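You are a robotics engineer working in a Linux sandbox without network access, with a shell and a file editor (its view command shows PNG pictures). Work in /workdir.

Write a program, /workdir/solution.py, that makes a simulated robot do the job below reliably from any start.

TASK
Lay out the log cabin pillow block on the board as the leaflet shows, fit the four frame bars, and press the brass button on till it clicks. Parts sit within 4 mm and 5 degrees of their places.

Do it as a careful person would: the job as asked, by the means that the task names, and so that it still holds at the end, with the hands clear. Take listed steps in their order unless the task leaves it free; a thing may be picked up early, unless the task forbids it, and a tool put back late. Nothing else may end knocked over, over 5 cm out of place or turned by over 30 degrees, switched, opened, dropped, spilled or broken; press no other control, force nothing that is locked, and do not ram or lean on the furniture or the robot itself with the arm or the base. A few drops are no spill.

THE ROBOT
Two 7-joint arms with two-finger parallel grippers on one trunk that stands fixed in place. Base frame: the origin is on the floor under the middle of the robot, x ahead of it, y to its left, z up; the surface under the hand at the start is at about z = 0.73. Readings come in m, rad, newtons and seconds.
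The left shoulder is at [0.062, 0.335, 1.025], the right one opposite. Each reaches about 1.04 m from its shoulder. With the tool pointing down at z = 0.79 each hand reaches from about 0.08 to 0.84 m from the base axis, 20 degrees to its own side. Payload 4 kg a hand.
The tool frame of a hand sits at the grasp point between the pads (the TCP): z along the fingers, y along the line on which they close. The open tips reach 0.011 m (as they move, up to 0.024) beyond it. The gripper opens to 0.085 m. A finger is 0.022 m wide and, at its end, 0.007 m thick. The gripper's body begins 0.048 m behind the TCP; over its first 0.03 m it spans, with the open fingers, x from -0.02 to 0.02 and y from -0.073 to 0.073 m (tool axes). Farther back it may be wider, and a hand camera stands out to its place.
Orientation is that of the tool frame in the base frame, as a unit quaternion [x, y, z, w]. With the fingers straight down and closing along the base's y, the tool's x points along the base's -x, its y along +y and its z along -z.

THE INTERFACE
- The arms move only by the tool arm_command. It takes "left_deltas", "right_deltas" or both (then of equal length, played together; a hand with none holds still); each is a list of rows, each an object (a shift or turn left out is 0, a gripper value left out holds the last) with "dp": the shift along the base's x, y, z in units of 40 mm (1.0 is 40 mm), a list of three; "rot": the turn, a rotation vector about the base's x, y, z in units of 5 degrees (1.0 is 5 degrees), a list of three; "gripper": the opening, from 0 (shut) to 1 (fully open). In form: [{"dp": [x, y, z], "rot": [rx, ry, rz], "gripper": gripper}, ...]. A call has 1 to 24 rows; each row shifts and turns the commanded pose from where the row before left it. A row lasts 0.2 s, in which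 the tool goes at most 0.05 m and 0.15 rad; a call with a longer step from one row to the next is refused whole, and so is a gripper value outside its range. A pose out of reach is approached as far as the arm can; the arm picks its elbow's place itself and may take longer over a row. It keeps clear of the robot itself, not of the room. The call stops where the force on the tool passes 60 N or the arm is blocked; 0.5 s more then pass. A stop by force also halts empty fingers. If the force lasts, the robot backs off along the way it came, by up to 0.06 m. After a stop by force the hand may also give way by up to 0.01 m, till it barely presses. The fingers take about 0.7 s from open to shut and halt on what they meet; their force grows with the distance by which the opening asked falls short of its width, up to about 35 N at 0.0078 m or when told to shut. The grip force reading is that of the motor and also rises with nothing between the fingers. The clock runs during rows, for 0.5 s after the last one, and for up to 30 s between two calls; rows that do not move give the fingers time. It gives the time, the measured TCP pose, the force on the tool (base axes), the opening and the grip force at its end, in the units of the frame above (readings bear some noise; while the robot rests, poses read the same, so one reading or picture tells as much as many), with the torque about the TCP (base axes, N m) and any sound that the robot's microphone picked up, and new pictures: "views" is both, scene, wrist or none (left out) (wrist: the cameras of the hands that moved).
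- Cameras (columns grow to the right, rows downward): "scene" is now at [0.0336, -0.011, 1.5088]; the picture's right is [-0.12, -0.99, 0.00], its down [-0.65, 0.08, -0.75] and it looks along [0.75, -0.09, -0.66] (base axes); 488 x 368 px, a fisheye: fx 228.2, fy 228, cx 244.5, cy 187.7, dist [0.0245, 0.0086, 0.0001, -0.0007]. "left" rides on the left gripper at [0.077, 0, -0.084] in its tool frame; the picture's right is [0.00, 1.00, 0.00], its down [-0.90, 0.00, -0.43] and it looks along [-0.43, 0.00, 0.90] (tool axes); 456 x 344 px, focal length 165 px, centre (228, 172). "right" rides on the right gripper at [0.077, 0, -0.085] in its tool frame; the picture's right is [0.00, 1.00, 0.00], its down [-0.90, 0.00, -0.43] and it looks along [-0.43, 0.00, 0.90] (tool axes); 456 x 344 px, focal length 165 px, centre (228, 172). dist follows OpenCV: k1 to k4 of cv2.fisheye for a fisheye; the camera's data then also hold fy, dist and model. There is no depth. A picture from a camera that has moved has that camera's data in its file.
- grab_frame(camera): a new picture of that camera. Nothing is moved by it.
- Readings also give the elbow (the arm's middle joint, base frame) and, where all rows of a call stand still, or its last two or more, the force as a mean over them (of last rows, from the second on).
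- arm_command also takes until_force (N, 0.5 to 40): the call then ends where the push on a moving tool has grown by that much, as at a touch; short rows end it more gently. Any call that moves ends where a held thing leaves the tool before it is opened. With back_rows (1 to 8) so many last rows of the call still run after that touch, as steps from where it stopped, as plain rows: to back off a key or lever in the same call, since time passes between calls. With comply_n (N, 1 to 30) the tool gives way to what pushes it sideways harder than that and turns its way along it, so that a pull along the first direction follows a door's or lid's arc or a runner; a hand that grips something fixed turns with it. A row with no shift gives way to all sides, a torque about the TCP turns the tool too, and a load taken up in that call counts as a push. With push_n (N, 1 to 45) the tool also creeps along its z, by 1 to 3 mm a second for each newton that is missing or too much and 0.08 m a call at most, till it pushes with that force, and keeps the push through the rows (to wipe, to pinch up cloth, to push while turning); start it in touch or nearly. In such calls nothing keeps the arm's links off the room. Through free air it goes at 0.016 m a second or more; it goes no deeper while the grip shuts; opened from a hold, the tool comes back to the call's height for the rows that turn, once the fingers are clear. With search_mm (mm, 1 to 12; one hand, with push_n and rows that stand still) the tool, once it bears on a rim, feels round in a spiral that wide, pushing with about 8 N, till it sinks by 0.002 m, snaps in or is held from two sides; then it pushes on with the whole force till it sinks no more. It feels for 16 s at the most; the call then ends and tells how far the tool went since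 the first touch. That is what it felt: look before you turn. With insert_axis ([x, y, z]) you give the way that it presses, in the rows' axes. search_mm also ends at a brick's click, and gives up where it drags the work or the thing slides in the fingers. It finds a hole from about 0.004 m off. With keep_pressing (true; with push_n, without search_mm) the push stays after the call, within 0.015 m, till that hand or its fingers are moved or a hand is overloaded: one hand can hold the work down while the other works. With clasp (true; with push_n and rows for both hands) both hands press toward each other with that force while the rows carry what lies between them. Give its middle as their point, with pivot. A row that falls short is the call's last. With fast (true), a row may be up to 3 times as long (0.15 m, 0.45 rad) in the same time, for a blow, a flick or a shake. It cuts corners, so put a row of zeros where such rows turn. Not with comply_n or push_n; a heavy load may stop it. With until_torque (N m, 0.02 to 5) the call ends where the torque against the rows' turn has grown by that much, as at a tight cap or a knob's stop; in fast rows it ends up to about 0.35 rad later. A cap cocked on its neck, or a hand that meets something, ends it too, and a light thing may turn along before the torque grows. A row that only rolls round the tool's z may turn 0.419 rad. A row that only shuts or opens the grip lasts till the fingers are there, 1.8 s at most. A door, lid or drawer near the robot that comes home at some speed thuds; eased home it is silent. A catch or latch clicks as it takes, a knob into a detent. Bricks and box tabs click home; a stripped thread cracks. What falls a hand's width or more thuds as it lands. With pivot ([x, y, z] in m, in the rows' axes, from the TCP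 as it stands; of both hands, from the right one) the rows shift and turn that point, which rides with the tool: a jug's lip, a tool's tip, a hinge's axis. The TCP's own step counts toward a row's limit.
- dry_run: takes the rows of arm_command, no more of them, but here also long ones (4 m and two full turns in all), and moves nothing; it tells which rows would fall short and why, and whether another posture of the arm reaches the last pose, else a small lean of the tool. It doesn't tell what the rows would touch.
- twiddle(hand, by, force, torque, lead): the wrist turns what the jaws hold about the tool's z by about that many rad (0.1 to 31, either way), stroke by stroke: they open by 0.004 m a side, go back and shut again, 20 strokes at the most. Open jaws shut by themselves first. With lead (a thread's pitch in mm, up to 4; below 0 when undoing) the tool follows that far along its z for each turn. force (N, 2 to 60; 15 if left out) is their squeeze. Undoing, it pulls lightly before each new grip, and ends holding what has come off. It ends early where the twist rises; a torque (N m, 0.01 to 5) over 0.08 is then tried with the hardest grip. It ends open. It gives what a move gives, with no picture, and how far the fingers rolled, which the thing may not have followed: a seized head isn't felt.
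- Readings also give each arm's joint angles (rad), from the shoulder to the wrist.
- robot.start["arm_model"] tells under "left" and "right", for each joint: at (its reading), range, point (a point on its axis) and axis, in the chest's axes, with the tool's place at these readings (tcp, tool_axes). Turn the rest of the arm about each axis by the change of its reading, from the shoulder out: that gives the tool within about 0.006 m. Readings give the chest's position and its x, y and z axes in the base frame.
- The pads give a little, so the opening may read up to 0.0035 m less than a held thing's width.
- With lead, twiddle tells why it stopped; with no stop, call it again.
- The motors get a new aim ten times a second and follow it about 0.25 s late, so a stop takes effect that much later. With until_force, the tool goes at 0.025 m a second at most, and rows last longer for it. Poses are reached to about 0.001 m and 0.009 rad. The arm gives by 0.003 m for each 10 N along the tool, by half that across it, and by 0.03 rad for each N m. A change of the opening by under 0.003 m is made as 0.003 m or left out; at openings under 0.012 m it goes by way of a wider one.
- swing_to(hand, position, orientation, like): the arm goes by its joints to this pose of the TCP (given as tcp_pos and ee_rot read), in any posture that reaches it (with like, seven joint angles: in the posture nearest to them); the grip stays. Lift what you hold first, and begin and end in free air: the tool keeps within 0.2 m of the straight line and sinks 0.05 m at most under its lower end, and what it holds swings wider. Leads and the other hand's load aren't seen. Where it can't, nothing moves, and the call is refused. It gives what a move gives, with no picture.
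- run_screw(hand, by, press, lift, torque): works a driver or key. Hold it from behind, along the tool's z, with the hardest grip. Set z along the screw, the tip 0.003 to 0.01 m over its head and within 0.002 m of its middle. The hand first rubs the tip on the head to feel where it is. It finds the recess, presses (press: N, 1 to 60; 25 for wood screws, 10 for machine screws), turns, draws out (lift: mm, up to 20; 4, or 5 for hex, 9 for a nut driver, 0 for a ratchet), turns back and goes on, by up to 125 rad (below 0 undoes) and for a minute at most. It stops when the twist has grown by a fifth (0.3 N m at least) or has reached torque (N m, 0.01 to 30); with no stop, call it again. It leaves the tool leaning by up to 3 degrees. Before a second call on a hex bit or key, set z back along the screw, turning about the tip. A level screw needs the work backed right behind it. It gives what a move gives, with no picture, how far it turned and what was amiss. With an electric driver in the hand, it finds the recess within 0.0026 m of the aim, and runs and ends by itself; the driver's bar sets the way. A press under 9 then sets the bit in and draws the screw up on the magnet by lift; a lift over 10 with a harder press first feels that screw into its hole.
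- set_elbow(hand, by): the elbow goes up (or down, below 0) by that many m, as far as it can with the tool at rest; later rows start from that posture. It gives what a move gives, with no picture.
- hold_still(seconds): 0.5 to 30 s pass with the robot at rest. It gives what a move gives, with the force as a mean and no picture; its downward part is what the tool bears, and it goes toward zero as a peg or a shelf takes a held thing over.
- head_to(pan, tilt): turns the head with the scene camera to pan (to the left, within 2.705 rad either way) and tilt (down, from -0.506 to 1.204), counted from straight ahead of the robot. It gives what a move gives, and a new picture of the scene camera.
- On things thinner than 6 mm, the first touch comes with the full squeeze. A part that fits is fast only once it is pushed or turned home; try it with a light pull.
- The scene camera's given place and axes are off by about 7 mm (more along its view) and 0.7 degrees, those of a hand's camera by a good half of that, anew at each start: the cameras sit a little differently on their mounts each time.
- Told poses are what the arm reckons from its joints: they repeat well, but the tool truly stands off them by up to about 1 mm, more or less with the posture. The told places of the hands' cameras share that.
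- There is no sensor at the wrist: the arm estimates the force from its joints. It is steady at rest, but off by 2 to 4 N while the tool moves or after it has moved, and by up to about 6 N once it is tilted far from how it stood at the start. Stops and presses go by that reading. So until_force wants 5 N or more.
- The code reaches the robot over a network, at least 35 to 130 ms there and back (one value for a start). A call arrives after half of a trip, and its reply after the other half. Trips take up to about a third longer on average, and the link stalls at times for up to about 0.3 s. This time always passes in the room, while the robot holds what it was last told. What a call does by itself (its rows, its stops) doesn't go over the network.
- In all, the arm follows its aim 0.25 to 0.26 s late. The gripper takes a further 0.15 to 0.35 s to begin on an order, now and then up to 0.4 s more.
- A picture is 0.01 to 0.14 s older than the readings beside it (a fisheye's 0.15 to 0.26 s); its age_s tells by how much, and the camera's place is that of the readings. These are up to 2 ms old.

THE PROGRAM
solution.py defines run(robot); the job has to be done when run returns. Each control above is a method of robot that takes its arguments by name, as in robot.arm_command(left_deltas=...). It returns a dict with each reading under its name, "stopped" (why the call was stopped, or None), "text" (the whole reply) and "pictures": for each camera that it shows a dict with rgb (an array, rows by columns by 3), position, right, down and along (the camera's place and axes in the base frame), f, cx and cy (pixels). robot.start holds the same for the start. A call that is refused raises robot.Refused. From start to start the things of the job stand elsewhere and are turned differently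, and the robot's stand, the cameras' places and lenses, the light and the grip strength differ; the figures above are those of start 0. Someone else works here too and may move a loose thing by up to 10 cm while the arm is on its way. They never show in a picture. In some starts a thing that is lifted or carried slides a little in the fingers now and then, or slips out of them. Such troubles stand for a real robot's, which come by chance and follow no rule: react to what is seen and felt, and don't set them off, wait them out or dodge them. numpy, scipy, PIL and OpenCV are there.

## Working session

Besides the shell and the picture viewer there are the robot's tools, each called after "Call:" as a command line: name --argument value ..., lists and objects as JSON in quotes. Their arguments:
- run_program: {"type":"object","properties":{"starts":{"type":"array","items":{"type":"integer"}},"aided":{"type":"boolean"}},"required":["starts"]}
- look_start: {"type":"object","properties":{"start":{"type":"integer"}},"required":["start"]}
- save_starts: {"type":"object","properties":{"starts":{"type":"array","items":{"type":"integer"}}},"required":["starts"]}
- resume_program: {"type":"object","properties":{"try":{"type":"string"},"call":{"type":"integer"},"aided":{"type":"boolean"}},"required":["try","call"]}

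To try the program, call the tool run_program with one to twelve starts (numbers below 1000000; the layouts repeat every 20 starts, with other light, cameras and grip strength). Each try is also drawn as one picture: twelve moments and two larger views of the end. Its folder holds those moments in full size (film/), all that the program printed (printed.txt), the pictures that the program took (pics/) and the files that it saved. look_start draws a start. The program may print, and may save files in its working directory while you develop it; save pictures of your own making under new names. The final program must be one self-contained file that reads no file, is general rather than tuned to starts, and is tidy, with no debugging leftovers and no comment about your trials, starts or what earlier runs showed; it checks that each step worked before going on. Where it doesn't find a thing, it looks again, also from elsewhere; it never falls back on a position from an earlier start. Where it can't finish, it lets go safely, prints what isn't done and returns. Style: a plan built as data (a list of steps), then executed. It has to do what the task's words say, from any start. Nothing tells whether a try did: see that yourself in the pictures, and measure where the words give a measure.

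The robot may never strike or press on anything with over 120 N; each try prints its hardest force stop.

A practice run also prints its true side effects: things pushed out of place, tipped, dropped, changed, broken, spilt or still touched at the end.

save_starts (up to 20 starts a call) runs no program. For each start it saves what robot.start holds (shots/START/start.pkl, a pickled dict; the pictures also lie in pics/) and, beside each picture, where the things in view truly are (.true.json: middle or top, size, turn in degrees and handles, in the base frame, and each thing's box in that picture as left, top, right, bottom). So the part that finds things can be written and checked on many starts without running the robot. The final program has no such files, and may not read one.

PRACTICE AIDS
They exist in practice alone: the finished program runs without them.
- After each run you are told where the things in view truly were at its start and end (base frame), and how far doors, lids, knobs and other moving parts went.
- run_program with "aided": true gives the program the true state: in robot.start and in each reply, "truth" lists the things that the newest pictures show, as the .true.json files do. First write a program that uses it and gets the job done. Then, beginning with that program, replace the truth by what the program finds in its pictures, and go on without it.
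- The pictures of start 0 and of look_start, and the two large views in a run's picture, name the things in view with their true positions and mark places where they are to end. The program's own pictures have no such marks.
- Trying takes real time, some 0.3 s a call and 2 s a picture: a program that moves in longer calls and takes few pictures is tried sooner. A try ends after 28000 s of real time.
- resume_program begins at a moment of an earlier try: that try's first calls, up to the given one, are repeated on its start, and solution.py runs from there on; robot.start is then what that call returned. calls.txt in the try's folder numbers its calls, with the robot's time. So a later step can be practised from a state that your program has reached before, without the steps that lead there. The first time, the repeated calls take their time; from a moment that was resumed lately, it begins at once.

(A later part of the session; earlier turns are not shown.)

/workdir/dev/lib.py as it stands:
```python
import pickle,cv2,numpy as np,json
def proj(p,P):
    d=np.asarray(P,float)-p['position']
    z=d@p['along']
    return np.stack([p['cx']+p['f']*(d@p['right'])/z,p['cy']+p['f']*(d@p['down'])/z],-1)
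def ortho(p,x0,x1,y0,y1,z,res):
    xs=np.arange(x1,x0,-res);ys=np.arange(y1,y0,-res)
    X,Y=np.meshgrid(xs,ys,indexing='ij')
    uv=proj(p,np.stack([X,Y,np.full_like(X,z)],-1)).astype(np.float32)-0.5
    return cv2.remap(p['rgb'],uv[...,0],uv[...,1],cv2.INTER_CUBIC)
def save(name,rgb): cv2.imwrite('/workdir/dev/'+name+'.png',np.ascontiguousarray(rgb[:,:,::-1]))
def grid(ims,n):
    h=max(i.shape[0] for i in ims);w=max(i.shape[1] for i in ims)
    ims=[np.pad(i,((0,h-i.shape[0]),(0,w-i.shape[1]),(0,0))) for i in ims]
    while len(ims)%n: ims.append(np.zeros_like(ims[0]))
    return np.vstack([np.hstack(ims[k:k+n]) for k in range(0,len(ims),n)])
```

View /workdir/dev/t.png

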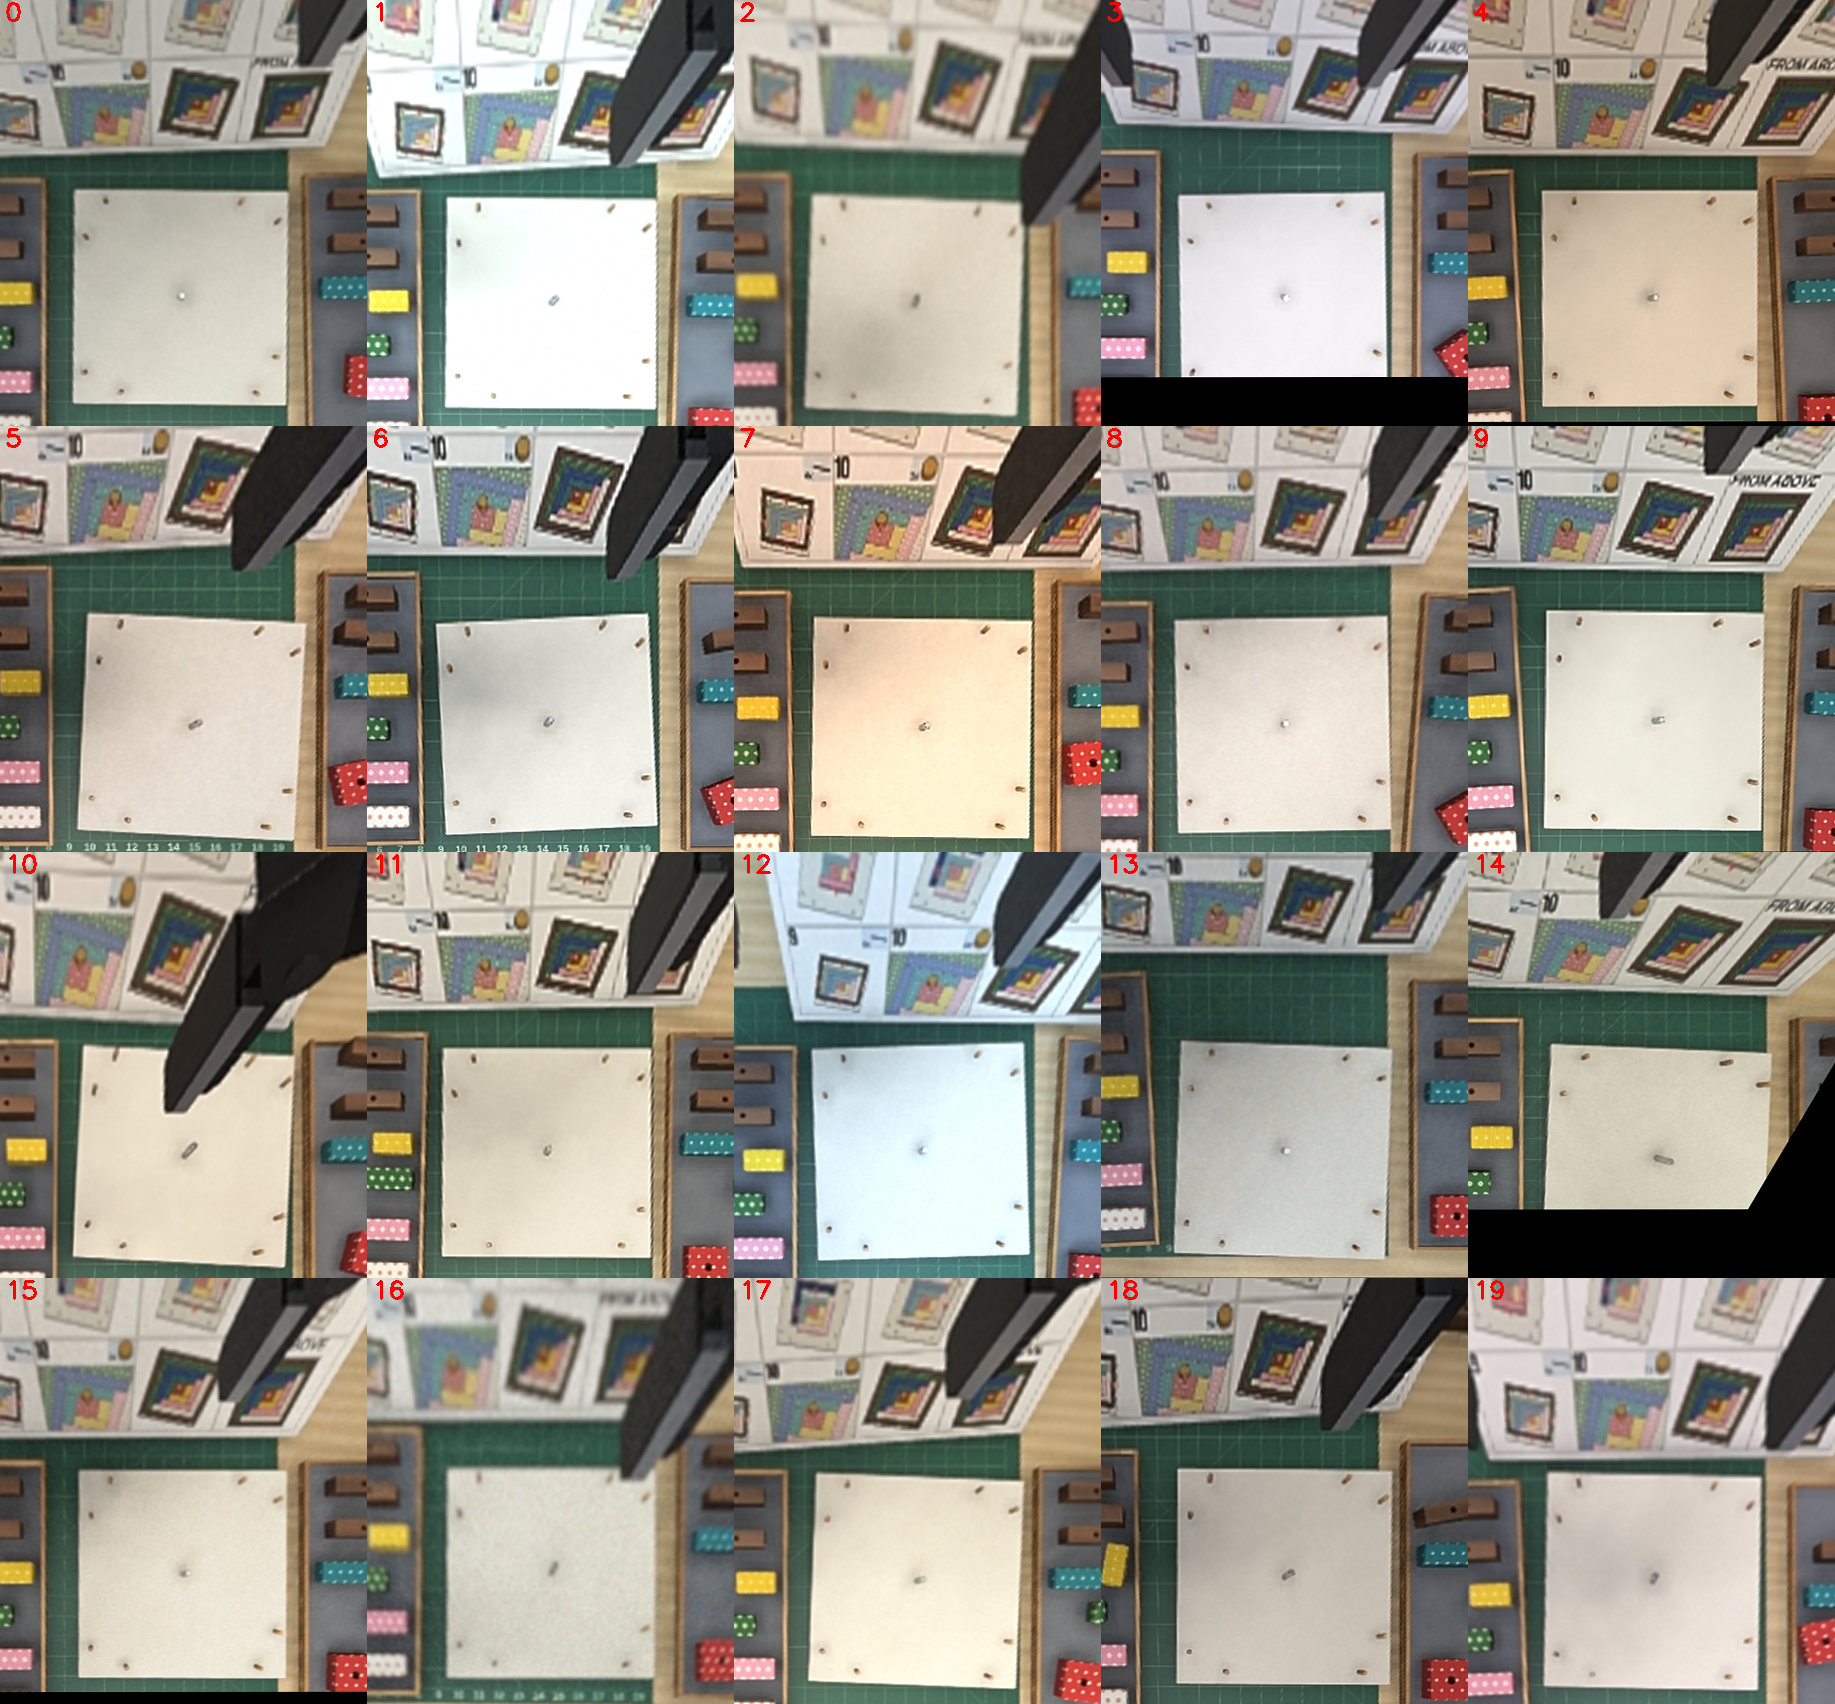

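View /workdir/runs/003_start0/film.png

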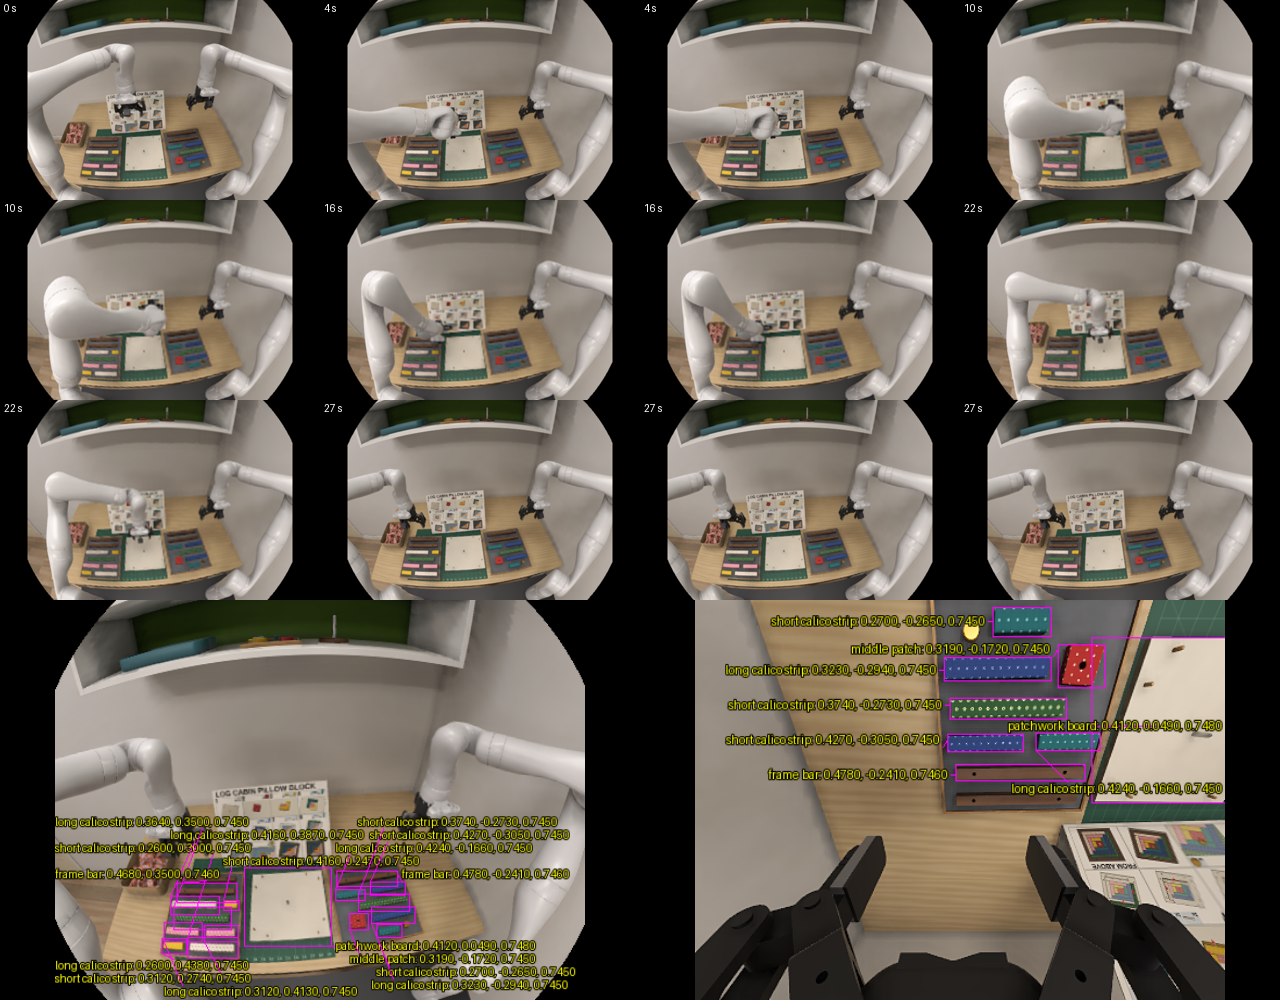

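```bash
cd /workdir; cat > dev/base0.py <<'E'
import numpy as np, pickle
from scipy.spatial.transform import Rotation as Rot

def down(yaw, pitch=0.0):
    R0=np.diag([-1.,1.,-1.])
    return Rot.from_euler('z',yaw,degrees=True).as_matrix()@Rot.from_euler('y',pitch,degrees=True).as_matrix()@R0

class B:
    def __init__(s,robot):
        s.r=robot; s.st=robot.start; s.shots=[]
    def pos(s,h): return np.array(s.st[h+'_tcp_pos'])
    def go(s,hand,p,R=None,views='wrist',grip=None,step=0.04,tag='',still=2,**kw):
        st=s.st
        p0=np.array(st[hand+'_tcp_pos']);R0=Rot.from_quat(st[hand+'_ee_rot'])
        dp=np.array(p)-p0; rv=(Rot.from_matrix(R)*R0.inv()).as_rotvec() if R is not None else np.zeros(3)
        n=int(max(1,np.ceil(np.linalg.norm(dp)/step),np.ceil(np.linalg.norm(rv)/0.14)))
        row={'dp':list(dp/n/0.04),'rot':list(np.degrees(rv)/n/5)}
        if grip is not None: row['gripper']=grip
        rows=[row]*n+[{}]*still
        while rows:
            s.st=s.r.arm_command(**{hand+'_deltas':rows[:24]},views=views if len(rows)<=24 else 'none',**kw)
            rows=rows[24:]
            if s.st['stopped']: break
        st=s.st
        extra=[l for l in st['text'].split('\n') if not l.startswith(('left','right','clock','chest','head'))]
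        print(tag,hand,st['clock'],st[hand+'_tcp_pos'],st[hand+'_ee_rot'],'F',st[hand+'_ft_force'],'w',st[hand+'_grip_width'],st[hand+'_grip_force'],st['stopped'],extra)
        s.shots.append(dict(st,tag=tag,hand=hand))
        return st
    def dump(s): pickle.dump(s.shots,open('shots.pkl','wb'))
E
cat dev/base0.py - > solution.py <<'E'
def run(robot):
    b=B(robot); go=b.go
    bx,by=0.412,0.049
    go('right',[0.40,-0.33,0.95],down(0),views='none')
    for yaw,z,pitch in ((0,0.92,0),(0,0.86,20),(90,0.92,0),(90,0.86,15),(180,0.95,10),(135,0.87,0),(45,0.87,0)):
        a=np.radians(yaw)
        go('left',[bx+0.06*np.cos(a)*(0.3 if yaw>100 else 1),by+0.06*np.sin(a),z],down(yaw,pitch),tag='cal')
    go('left',[bx+0.03,by,0.80],down(0),tag='post')
    go('left',[bx+0.077,by,0.785],down(0),tag='post')
    go('left',[bx-0.03,by+0.1,0.785],down(0),tag='dowel')
    go('left',[bx+0.05,by,0.82],down(0,-60),tag='post side')
    go('left',[bx+0.09,by,0.80],down(0,-45),tag='post side')
    go('left',[bx-0.04,by,0.79],down(0),grip=0,views='none',still=4)
    go('left',[bx-0.04,by,0.775],down(0),tag='closed')
    go('left',[bx-0.04,by,0.755],None,step=0.002,until_force=6,tag='touch board',views='none')
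    go('left',[bx-0.04,by,0.82],None,views='none')
    go('left',[0.364,0.35,0.82],down(0),views='none')
    go('left',[0.364,0.35,0.785],down(0),views='none')
    go('left',[0.364,0.35,0.765],None,step=0.002,until_force=6,tag='touch strip',views='none')
    go('left',[0.364,0.35,0.80],None,views='none')
    go('left',[0.468,0.35,0.80],down(90),grip=0.5,tag='bar')
    go('left',[0.468,0.35,0.772],down(90),tag='bar')
    go('left',[0.468,0.35,0.772],None,grip=0,tag='bar held',still=4)
    go('left',[0.468,0.35,0.81],None,tag='bar held',step=0.02)
    go('left',[0.468,0.35,0.7725],None,step=0.02,views='none')
    go('left',[0.468,0.35,0.7725],None,grip=0.4,views='none',still=4)
    go('left',[0.468,0.35,0.95],None,grip=0.4,tag='tray')
    go('right',[0.319+0.077,-0.172,0.80],down(0),tag='patch')
    go('right',[0.27+0.077,-0.33,0.79],down(0),tag='button')
    go('right',[0.27+0.01,-0.33,0.79],down(0),tag='button')
    go('right',[0.27+0.06,-0.33,0.83],down(0,-45),tag='button')
    go('right',[0.40,-0.33,0.95],down(0),views='none')
    b.dump()
E
```

```text
(no output)
```

Call:
run_program --starts '[0]'

```text
start 0: the program ran to its end; ended at 68 s after 33 calls; force stops 0; side effects: none; picture: runs/004_start0/film.png
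truly, at the start (base frame, m): patchwork board middle [0.412, 0.049, 0.748], turned -90.0 degrees; middle patch middle [0.319, -0.172, 0.745], turned -3.0 degrees; short calico strip middle [0.416, 0.247, 0.745], turned -90.0 degrees; long calico strip middle [0.26, 0.438, 0.745], turned -90.0 degrees; short calico strip middle [0.27, -0.265, 0.745], turned -89.0 degrees; long calico strip middle [0.424, -0.166, 0.745], turned -89.0 degrees; short calico strip middle [0.312, 0.274, 0.745], turned -90.0 degrees; long calico strip middle [0.312, 0.413, 0.745], turned -90.0 degrees; short calico strip middle [0.427, -0.305, 0.745], turned -89.0 degrees; long calico strip middle [0.323, -0.294, 0.745], turned -89.0 degrees; short calico strip middle [0.26, 0.3, 0.745], turned -90.0 degrees; long calico strip middle [0.416, 0.387, 0.745], turned -90.0 degrees; short calico strip middle [0.374, -0.273, 0.745], turned -89.0 degrees; long calico strip middle [0.364, 0.35, 0.745], turned -90.0 degrees; frame bar middle [0.468, 0.35, 0.746], turned -90.0 degrees; frame bar middle [0.478, -0.241, 0.746], turned -89.0 degrees
truly, at the end (base frame, m): patchwork board middle [0.412, 0.049, 0.748], turned -90.0 degrees; middle patch middle [0.319, -0.172, 0.745], turned -3.0 degrees; short calico strip middle [0.416, 0.247, 0.745], turned -90.0 degrees; long calico strip middle [0.26, 0.438, 0.745], turned -90.0 degrees; short calico strip middle [0.27, -0.265, 0.745], turned -89.0 degrees; long calico strip middle [0.424, -0.166, 0.745], turned -89.0 degrees; short calico strip middle [0.312, 0.274, 0.745], turned -90.0 degrees; long calico strip middle [0.312, 0.413, 0.745], turned -90.0 degrees; short calico strip middle [0.427, -0.305, 0.745], turned -89.0 degrees;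 long calico strip middle [0.323, -0.294, 0.745], turned -89.0 degrees; short calico strip middle [0.26, 0.3, 0.745], turned -90.0 degrees; long calico strip middle [0.416, 0.387, 0.745], turned -90.0 degrees; short calico strip middle [0.374, -0.273, 0.745], turned -89.0 degrees; long calico strip middle [0.364, 0.35, 0.745], turned -90.0 degrees; frame bar middle [0.468, 0.351, 0.746], turned -90.0 degrees; frame bar middle [0.478, -0.241, 0.746], turned -89.0 degrees
he tool got"]
 left 44.8 [0.3639, 0.3494, 0.8] [0.003, 1.0, 0.0, 0.0] F [2.5, 1.2, -1.6] w 0.0 28.4 None []
bar left 48.2 [0.469, 0.3499, 0.8002] [0.707, -0.707, 0.001, 0.002] F [0.7, -2.1, -0.2] w 0.0425 0.1 None []
bar left 49.5 [0.4682, 0.3494, 0.7718] [0.707, -0.707, -0.002, -0.002] F [2.6, -0.4, -0.2] w 0.0425 0.0 None []
bar held left 51.7 [0.4683, 0.3504, 0.7715] [0.707, -0.707, -0.002, -0.002] F [2.3, -1.0, -0.6] w 0.02 34.2 None []
bar held left 53.1 [0.4679, 0.3497, 0.8108] [0.707, -0.707, -0.002, -0.002] F [2.3, -0.6, -1.9] w 0.02 34.0 None []
 left 54.5 [0.4676, 0.3495, 0.7723] [0.707, -0.707, -0.001, -0.001] F [1.5, -0.2, 1.2] w 0.02 34.9 None []
 left 56.5 [0.4682, 0.3505, 0.7722] [0.707, -0.707, -0.002, -0.002] F [0.9, -0.5, 0.3] w 0.034 0.1 None []
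tray left 58.5 [0.4677, 0.3493, 0.9503] [0.707, -0.707, -0.002, -0.002] F [1.5, -1.0, -1.4] w 0.034 0.0 None []
patch right 60.8 [0.3955, -0.1718, 0.8002] [0.001, 1.0, 0.001, 0.001] F [-2.2, 0.7, 2.5] w 0.0851 0.1 None []
button right 62.8 [0.3477, -0.33, 0.7901] [0.001, 1.0, 0.001, 0.001] F [-0.1, 0.8, -1.5] w 0.0851 0.1 None []
button right 66.3 [0.2739, -0.33, 0.79] [-0.017, 1.0, -0.008, -0.017] F [-1.7, 2.0, 0.8] w 0.0851 0.1 stopped in row 3 (right hand): the arm was blocked (upper arm on something outside); the commanded pose is now the measured one ['the right upper arm leant on something, up to 35 N', 'hardest press of base, trunk or arm so far: 35 N', 'stops so far: 1', 'stopped in row 3 (right hand): the arm was blocked (upper arm on something outside); the commanded pose is now the measured one']
button right 67.2 [0.2742, -0.3306, 0.7913] [-0.017, 1.0, -0.012, -0.016] F [-0.8, 1.2, 0.4] w 0.0851 0.1 stopped in row 1 (right hand): the arm was blocked (upper arm on something outside); the commanded pose is now the measured one ['the right upper arm leant on something, up to 17 N', 'hardest press of base, trunk or arm so far: 35 N', 'stops so far: 2', 'stopped in row 1 (right hand): the arm was blocked (upper arm on something outside); the commanded pose is now the measured one']
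 right 68.2 [0.2819, -0.3292, 0.8] [-0.02, 1.0, -0.011, -0.015] F [-1.0, 1.6, 0.9] w 0.0851 0.1 stopped in row 2 (right hand): the arm was blocked; the commanded pose is now the measured one ['the right upper arm leant on something, up to 24 N', 'hardest press of base, trunk or arm so far: 35 N', 'stops so far: 3', 'stopped in row 2 (right hand): the arm was blocked; the commanded pose is now the measured one']
```

```bash
cd /workdir; cut -c1-330 runs/004_start0/printed.txt | head -22; cd dev; python3 - <<'E'
from lib import *
sh=pickle.load(open('../runs/004_start0/shots.pkl','rb'))
for s in sh:
    if s['hand']=='right': print(s['tag'],s['right_tcp_pos'],s['right_elbow'],s['right_joint angles'])
for i in range(20):
    s=pickle.load(open(f'../shots/{i}/start.pkl','rb'))
    print(i,s['left_elbow'],s['left_joint angles'],s['right_elbow'],s['right_joint angles'])
ims=[s['pictures'][s['hand']]['rgb'] for s in sh if s['pictures'] and s['tag'] not in ('cal',)]
save('t',grid(ims,4))
E
```

```text
 right 1.8 [0.3996, -0.33, 0.9501] [0.001, 1.0, 0.0, 0.001] F [-0.4, 3.1, 1.2] w 0.0851 0.0 None []
cal left 3.6 [0.4724, 0.0489, 0.9196] [-0.001, 1.0, 0.0, 0.0] F [1.0, -0.3, -1.7] w 0.0851 0.0 None []
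cal left 5.2 [0.4722, 0.0491, 0.8606] [0.001, 0.985, -0.001, -0.172] F [-0.3, 1.2, -2.0] w 0.0851 0.1 None []
cal left 8.6 [0.4118, 0.1087, 0.9205] [-0.706, 0.708, -0.003, -0.002] F [0.8, -1.5, -1.1] w 0.0851 0.0 None []
cal left 10.1 [0.4126, 0.1092, 0.8597] [-0.701, 0.701, -0.091, -0.092] F [1.0, -0.3, -2.5] w 0.0851 0.1 None []
cal left 13.5 [0.393, 0.0494, 0.95] [0.996, 0.0, 0.085, 0.001] F [1.1, 0.4, -1.8] w 0.0851 0.0 None []
cal left 15.7 [0.3987, 0.0909, 0.8706] [0.926, -0.379, 0.002, -0.001] F [1.3, -1.3, -0.1] w 0.0851 0.1 None []
cal left 19.1 [0.4543, 0.091, 0.869] [-0.379, 0.925, 0.0, 0.001] F [0.5, -1.1, -1.7] w 0.0851 0.1 None []
post left 21.4 [0.4415, 0.0487, 0.7999] [0.0, 1.0, 0.001, -0.003] F [1.2, 0.1, -0.8] w 0.0851 0.0 None []
post left 22.8 [0.4887, 0.0499, 0.7845] [-0.001, 1.0, 0.001, 0.003] F [0.9, -0.7, -1.5] w 0.0851 0.1 None []
dowel left 24.6 [0.3816, 0.1488, 0.7856] [-0.001, 1.0, 0.001, -0.001] F [0.9, -2.3, -2.4] w 0.0851 0.0 None []
post side left 29.1 [0.4622, 0.0487, 0.8201] [0.0, 0.866, -0.001, 0.501] F [1.7, -2.7, -0.2] w 0.0851 0.0 None []
post side left 30.6 [0.5022, 0.0489, 0.7998] [0.001, 0.925, 0.0, 0.381] F [0.3, -2.2, -0.4] w 0.0851 0.2 None []
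 left 33.2 [0.3714, 0.049, 0.7899] [0.002, 1.0, -0.001, 0.001] F [1.3, -0.1, -1.3] w 0.0 28.5 None []
closed left 34.4 [0.372, 0.049, 0.775] [-0.002, 1.0, -0.001, 0.0] F [1.7, -0.5, -1.6] w 0.0 27.5 None []
touch board left 36.5 [0.3727, 0.0491, 0.7659] [-0.002, 1.0, 0.0, 0.0] F [1.1, -0.3, 1.3] w 0.0 27.9 stopped in row 7 (left hand): the force on the tool changed by as much as was asked; the commanded pose now lies on the row's line, as far along as the tool got ["stopped in row 7 (left hand): the force on the tool changed by as 
 left 37.9 [0.3715, 0.0494, 0.8198] [-0.002, 1.0, -0.001, 0.001] F [0.2, -1.4, -2.9] w 0.0 28.1 None []
 left 40.5 [0.364, 0.3503, 0.8194] [-0.002, 1.0, -0.001, 0.0] F [0.1, -2.1, -0.8] w 0.0 27.9 None []
 left 41.7 [0.3645, 0.349, 0.7854] [0.003, 1.0, 0.0, 0.0] F [1.1, 0.2, -0.2] w 0.0 27.1 None []
touch strip left 43.6 [0.3639, 0.3506, 0.7768] [0.003, 1.0, 0.0, 0.0] F [1.5, -1.8, 1.4] w 0.0 28.0 stopped in row 6 (left hand): the force on the tool changed by as much as was asked; the commanded pose now lies on the row's line, as far along as the tool got ["stopped in row 6 (left hand): the force on the tool changed by as m
 left 44.8 [0.3639, 0.3494, 0.8] [0.003, 1.0, 0.0, 0.0] F [2.5, 1.2, -1.6] w 0.0 28.4 None []
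bar left 48.2 [0.469, 0.3499, 0.8002] [0.707, -0.707, 0.001, 0.002] F [0.7, -2.1, -0.2] w 0.0425 0.1 None []
 [0.3996, -0.33, 0.9501] [0.1809, -0.5231, 1.3791] [-0.963, 0.586, -1.419, 1.955, 0.637, 1.169, 2.433]
patch [0.3955, -0.1718, 0.8002] [0.3479, -0.3981, 1.3242] [-0.204, 0.794, -0.963, 2.068, 0.948, 0.805, 1.789]
button [0.3477, -0.33, 0.7901] [0.2661, -0.5082, 1.346] [-0.684, 0.716, -0.962, 2.337, 1.089, 0.653, 2.012]
button [0.2739, -0.33, 0.79] [0.278, -0.5757, 1.288] [-0.815, 0.909, -1.314, 2.524, 1.281, 0.923, 1.665]
button [0.2742, -0.3306, 0.7913] [0.2841, -0.5859, 1.2731] [-0.822, 0.956, -1.372, 2.525, 1.286, 0.997, 1.634]
 [0.2819, -0.3292, 0.8] [0.2769, -0.5871, 1.278] [-0.836, 0.941, -1.4, 2.494, 1.237, 1.011, 1.688]
0 [0.2139, 0.2842, 1.4139] [0.325, 0.398, -0.37, 1.309, 0.141, 1.459, 2.457] [0.231, -0.476, 1.381] [-0.66, 0.578, -1.368, 1.475, 0.565, 1.539, 2.45]
1 [0.2529, 0.3579, 1.3969] [-0.112, 0.492, -0.667, 1.408, 0.305, 1.346, 2.578] [0.2661, -0.4071, 1.383] [-0.321, 0.562, -0.974, 1.466, 0.469, 1.358, 2.459]
2 [0.206, 0.3052, 1.419] [0.213, 0.367, -0.45, 1.393, 0.159, 1.417, 2.478] [0.242, -0.5011, 1.3641] [-0.712, 0.649, -1.452, 1.566, 0.648, 1.503, 2.381]
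3 [0.2981, 0.305, 1.3708] [0.133, 0.614, -0.559, 1.274, 0.319, 1.34, 2.461] [0.2459, -0.455, 1.381] [-0.55, 0.576, -1.213, 1.527, 0.543, 1.415, 2.447]
4 [0.27, 0.3179, 1.389] [0.086, 0.531, -0.49, 1.333, 0.248, 1.337, 2.566] [0.2241, -0.475, 1.3849] [-0.675, 0.56, -1.365, 1.461, 0.548, 1.555, 2.477]
5 [0.293, 0.4071, 1.366] [-0.284, 0.637, -1.101, 1.356, 0.562, 1.478, 2.36] [0.2942, -0.2059, 1.3521] [0.517, 0.668, 0.939, 1.374, -0.538, 1.365, -2.716]
6 [0.281, 0.311, 1.3821] [0.115, 0.564, -0.51, 1.293, 0.271, 1.353, 2.525] [0.2461, -0.217, 1.3849] [0.588, 0.529, 1.054, 1.489, -0.463, 1.391, -2.653]
7 [0.285, 0.345, 1.3798] [-0.035, 0.576, -0.705, 1.347, 0.37, 1.351, 2.473] [0.2639, -0.4511, 1.372] [-0.501, 0.611, -1.0, 1.452, 0.52, 1.358, 2.62]
8 [0.23, 0.263, 1.404] [0.408, 0.456, -0.304, 1.381, 0.136, 1.326, 2.424] [0.3162, -0.2358, 1.3448] [0.387, 0.691, 1.159, 1.358, -0.627, 1.484, -2.41]
9 [0.2459, 0.3291, 1.402] [0.04, 0.466, -0.45, 1.372, 0.201, 1.351, 2.648] [0.2629, -0.4661, 1.3671] [-0.557, 0.632, -0.99, 1.487, 0.538, 1.312, 2.66]
10 [0.2669, 0.3321, 1.3911] [0.023, 0.52, -0.496, 1.461, 0.253, 1.222, 2.59] [0.2261, -0.457, 1.39] [-0.616, 0.532, -1.016, 1.611, 0.468, 1.264, 2.66]
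11 [0.2071, 0.3, 1.4181] [0.243, 0.37, -0.422, 1.379, 0.15, 1.426, 2.48] [0.264, -0.4759, 1.3632] [-0.583, 0.653, -1.347, 1.525, 0.637, 1.471, 2.36]
12 [0.2799, 0.3148, 1.3829] [0.096, 0.56, -0.529, 1.3, 0.278, 1.353, 2.524] [0.256, -0.4319, 1.3829] [-0.443, 0.565, -1.089, 1.511, 0.506, 1.37, 2.457]
13 [0.1901, 0.3711, 1.4229] [-0.25, 0.342, -0.915, 1.529, 0.272, 1.405, 2.461] [0.2961, -0.4729, 1.342] [-0.513, 0.73, -1.08, 1.419, 0.644, 1.372, 2.559]
14 [0.2848, 0.2638, 1.3739] [0.316, 0.581, 0.649, 1.398, -0.354, 1.279, -2.787] [0.2919, -0.3573, 1.3749] [-0.084, 0.597, -0.75, 1.421, 0.41, 1.285, 2.447]
15 [0.2919, 0.3252, 1.3759] [0.049, 0.592, -0.597, 1.37, 0.333, 1.281, 2.48] [0.255, -0.4988, 1.357] [-0.679, 0.674, -1.124, 1.513, 0.616, 1.342, 2.642]
16 [0.19, 0.2729, 1.4209] [0.452, 0.351, -0.443, 1.471, 0.152, 1.353, 2.238] [0.312, -0.336, 1.3621] [0.003, 0.632, 0.731, 1.307, -0.415, 1.354, -2.424]
17 [0.2482, 0.359, 1.4] [-0.115, 0.48, -0.689, 1.328, 0.3, 1.438, 2.585] [0.237, -0.452, 1.387] [-0.56, 0.55, -1.264, 1.41, 0.522, 1.55, 2.477]
18 [0.2929, 0.3071, 1.375] [0.126, 0.597, -0.572, 1.227, 0.314, 1.403, 2.473] [0.311, -0.3268, 1.362] [0.04, 0.63, 0.651, 1.293, -0.375, 1.337, -2.538]
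19 [0.211, 0.301, 1.4161] [0.229, 0.382, -0.429, 1.459, 0.161, 1.337, 2.471] [0.2551, -0.475, 1.3681] [-0.597, 0.63, -1.351, 1.506, 0.618, 1.491, 2.382]
```

View /workdir/runs/004_start0/film/11_68s.png

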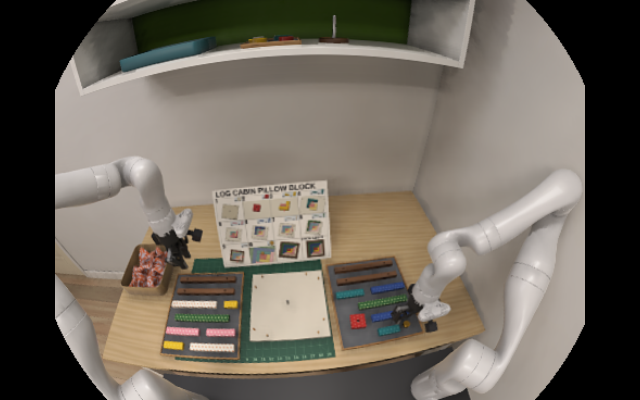

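View /workdir/dev/t.png

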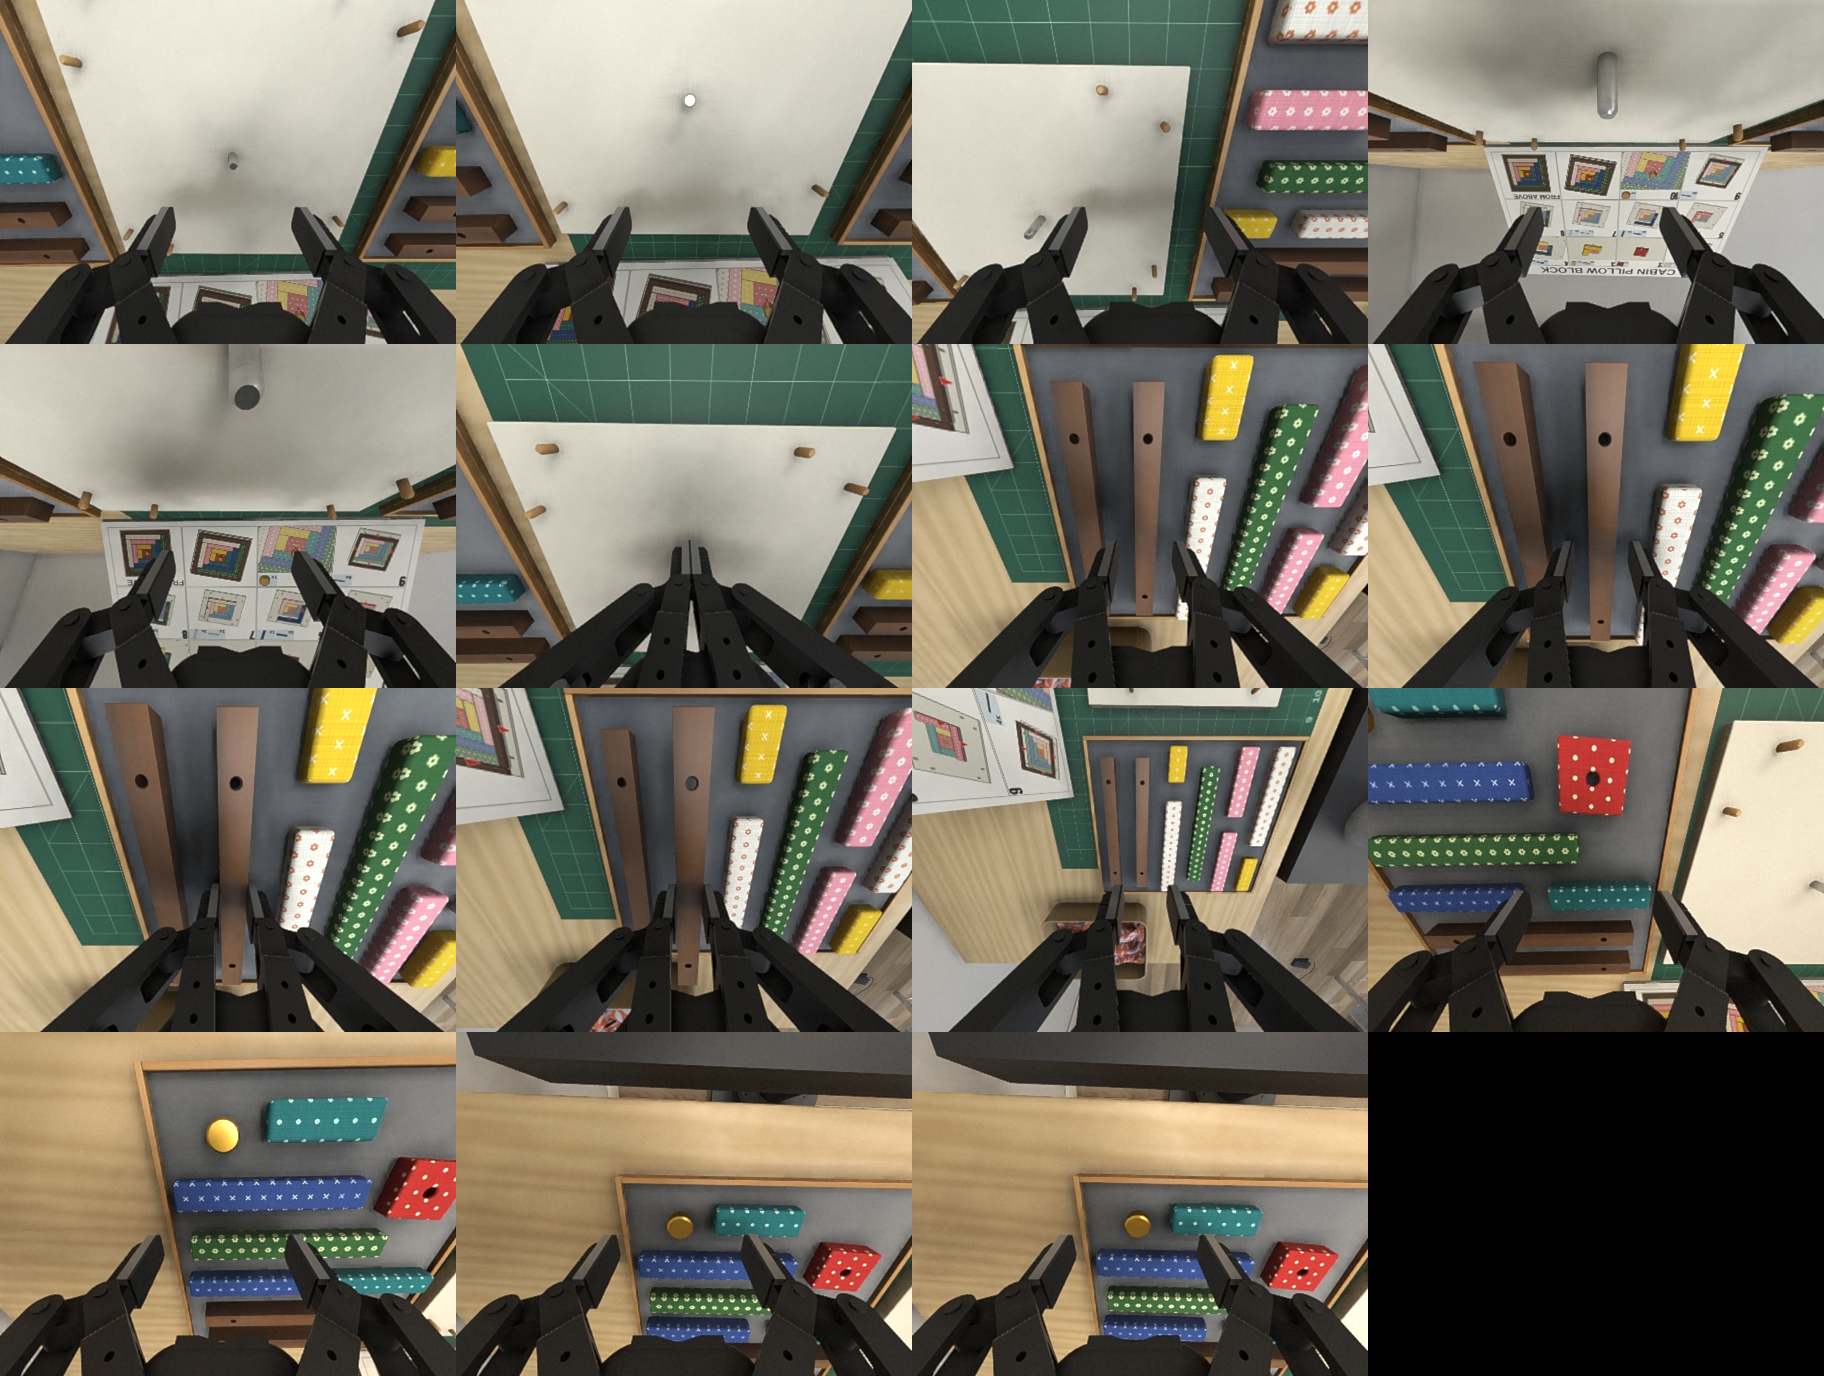

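```bash
cd /workdir/dev; cat > cal0.py <<'E'
from lib import *
from scipy.spatial.transform import Rotation as Rot
from scipy.optimize import least_squares
from scipy.ndimage import map_coordinates, gaussian_filter1d
sh=pickle.load(open('../runs/004_start0/shots.pkl','rb'))
pics=[s['pictures']['left'] for s in sh if s['tag'] in('cal','post','dowel','closed')]
def frame(p):
    R=np.stack([p['right'],p['down'],p['along']],1); return Rot.from_matrix(R).as_matrix(),p['position']
def project(p,c,P):
    R,t=frame(p); t=t+R@c[:3]; R=R@Rot.from_rotvec(c[3:6]).as_matrix()
    d=(P-t)@R; x=d[...,:2]/d[...,2:]
    r2=(x**2).sum(-1,keepdims=True)
    return np.array([p['cx']-.5+c[8],p['cy']-.5+c[9]])+p['f']*(1+c[6])*x*(1+c[7]*r2+c[10]*r2*r2)
def edges(b):
    s=np.linspace(-0.12,0.12,41);P=[];N=[]
    for k in range(4):
        a=b[3]+k*np.pi/2;n=np.array([np.cos(a),np.sin(a),0]);t=np.array([-n[1],n[0],0])
        P.append(np.array(b[:3])+0.128*n+s[:,None]*t);N.append(np.tile(t,(len(s),1)))
    return np.vstack(P),np.vstack(N)
def measure(p,c,b,rng):
    P,T=edges(b);u=project(p,c,P);t=project(p,c,P+1e-3*T)-u;t/=np.linalg.norm(t,axis=1)[:,None]
    n=np.stack([-t[:,1],t[:,0]],1); cen=project(p,c,P+0.01*(np.array(b[:3])-P))-u
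    n*=-np.sign((n*cen).sum(1))[:,None]
    g=p['rgb'].astype(float).min(2)
    o=np.arange(-rng-2,rng+2.01,.25)
    q=u[:,None]+o[None,:,None]*n[:,None]
    pr=map_coordinates(g,[q[...,1],q[...,0]],order=1)
    d=-gaussian_filter1d(pr,3,axis=1,order=1)*4
    i=d[:,8:-8].argmax(1)+8;r=np.arange(len(i))
    sub=0.5*(d[r,i-1]-d[r,i+1])/(d[r,i-1]-2*d[r,i]+d[r,i+1]-1e-9)
    off=o[i]+np.clip(sub,-1,1)*.25
    ok=(d[r,i]>20)&(u[:,0]>rng+3)&(u[:,0]<452-rng)&(u[:,1]>rng+3)&(u[:,1]<195)
    return ok,u+off[:,None]*n,n
if __name__=='__main__':
  for free in ([0,1,2,3,4,5],[0,1,2,3,4,5,6],[0,1,2,3,4,5,6,7],[0,1,2,3,4,5,6,7,8,9],[0,1,2,3,4,5,6,7,8,9,10]):
    c=np.zeros(12);b=np.array([0.412,0.049,0.742,0]);free=free+[11]
    for rng in (8,4,2,2):
        M=[measure(p,c,b,rng) for p in pics]
        def res(x):
            cc=np.zeros(12);cc[free]=x[4:];P,_=edges(x[:4])
            return np.concatenate([(((project(p,cc,P)-m)*n).sum(1)+cc[11])[ok] for p,(ok,m,n) in zip(pics,M)])
        s=least_squares(res,np.r_[b,c[free]],loss='soft_l1',f_scale=0.3,x_scale=1e-3)
        b=s.x[:4];c[free]=s.x[4:]
    r=s.fun
    print(len(r),'rms %.3f med %.3f'%(r.std(),np.median(abs(r))),b.round(5),(c[:3]*1000).round(2),np.degrees(c[3:6]).round(2),c[6:].round(4))
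    np.save('cal%d.npy'%len(free),np.r_[b,c])
E
python3 cal0.py
```

```text
962 rms 0.141 med 0.095 [ 0.41116  0.04929  0.74114 -0.00673] [-4.33 -3.64 -0.56] [ 0.13  0.12 -0.12] [0.     0.     0.     0.     0.     0.1057]
962 rms 0.140 med 0.091 [ 0.41116  0.0493   0.74114 -0.00672] [-4.35 -3.6  -0.65] [ 0.14  0.13 -0.12] [0.0012 0.     0.     0.     0.     0.0509]
962 rms 0.140 med 0.092 [ 0.41115  0.04929  0.74113 -0.00672] [-4.35 -3.63 -0.6 ] [ 0.13  0.13 -0.12] [ 0.0011 -0.0002  0.      0.      0.      0.0543]
962 rms 0.139 med 0.091 [ 0.41116  0.0493   0.74114 -0.00671] [-4.36 -3.59 -0.63] [ 0.12  0.14 -0.11] [ 0.0015 -0.0003  0.0563  0.0769  0.      0.0213]
962 rms 0.139 med 0.090 [ 0.41116  0.04931  0.74112 -0.0067 ] [-4.35 -3.62 -0.61] [ 0.13  0.14 -0.11] [ 0.0009  0.0004  0.0529  0.033  -0.0003  0.0475]
```

```bash
cd /workdir/dev; cat > meas.py <<'E'
from cal0 import *
x=np.load('cal7.npy');b=x[:4];c=x[4:]
def orth(p,cx,cy,z,half=0.016,res=0.0001,yaw=0,c=c):
    g=np.arange(half,-half,-res);X,Y=np.meshgrid(g,g,indexing='ij')
    P=np.stack([cx+X*np.cos(yaw)-Y*np.sin(yaw),cy+X*np.sin(yaw)+Y*np.cos(yaw),np.full_like(X,z)],-1)
    u=project(p,c,P).astype(np.float32)
    im=cv2.remap(p['rgb'],u[...,0],u[...,1],cv2.INTER_CUBIC)
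    n=im.shape[0]
    for k in range(0,n,10):
        im[k,:6 if (k-n//2)%50 else 14]=(255,0,0);im[:6 if (k-n//2)%50 else 14,k]=(255,0,0)
    im[n//2,::6]=(0,0,255);im[::6,n//2]=(0,0,255)
    return im
def bp(u,v): return b[0]+u*np.cos(b[3])-v*np.sin(b[3]),b[1]+u*np.sin(b[3])+v*np.cos(b[3])
T={}
for s in sh:
    if s['pictures']: T.setdefault(s['tag'],[]).append(s['pictures'][s['hand']])
if __name__=='__main__':
    ims=[orth(T['post'][1],b[0],b[1],0.7645),orth(T['dowel'][0],*bp(-0.1125,0.07),0.753),orth(T['dowel'][0],*bp(-0.09,0.1125),0.7411),orth(T['closed'][0],*bp(-0.1125,-0.09),0.7411),
     orth(T['bar held'][0],0.468,0.27,0.7541),orth(T['bar held'][1],0.468,0.27,0.7541+0.0393),orth(T['bar held'][0],0.468,0.2375,0.7541),orth(T['bar'][0],0.468,0.43,0.7541),
     orth(T['patch'][0],0.319,-0.172,0.753,c=c*0),orth(T['button'][0],0.271,-0.333,0.749,c=c*0)]
    up=lambda im:cv2.resize(im,None,fx=4,fy=4,interpolation=cv2.INTER_CUBIC)
    ims+=[up(T['post side'][0]['rgb'][45:125,200:280]),up(T['post side'][1]['rgb'][130:210,0:80+0]),up(T['post side'][1]['rgb'][120:200,50:130]),up(T['button'][1]['rgb'][155:235,185:265]),up(T['closed'][0]['rgb'][65:145,310:390])]
    save('t',grid(ims,5))
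E
python3 meas.py
```

```text
(no output)
```

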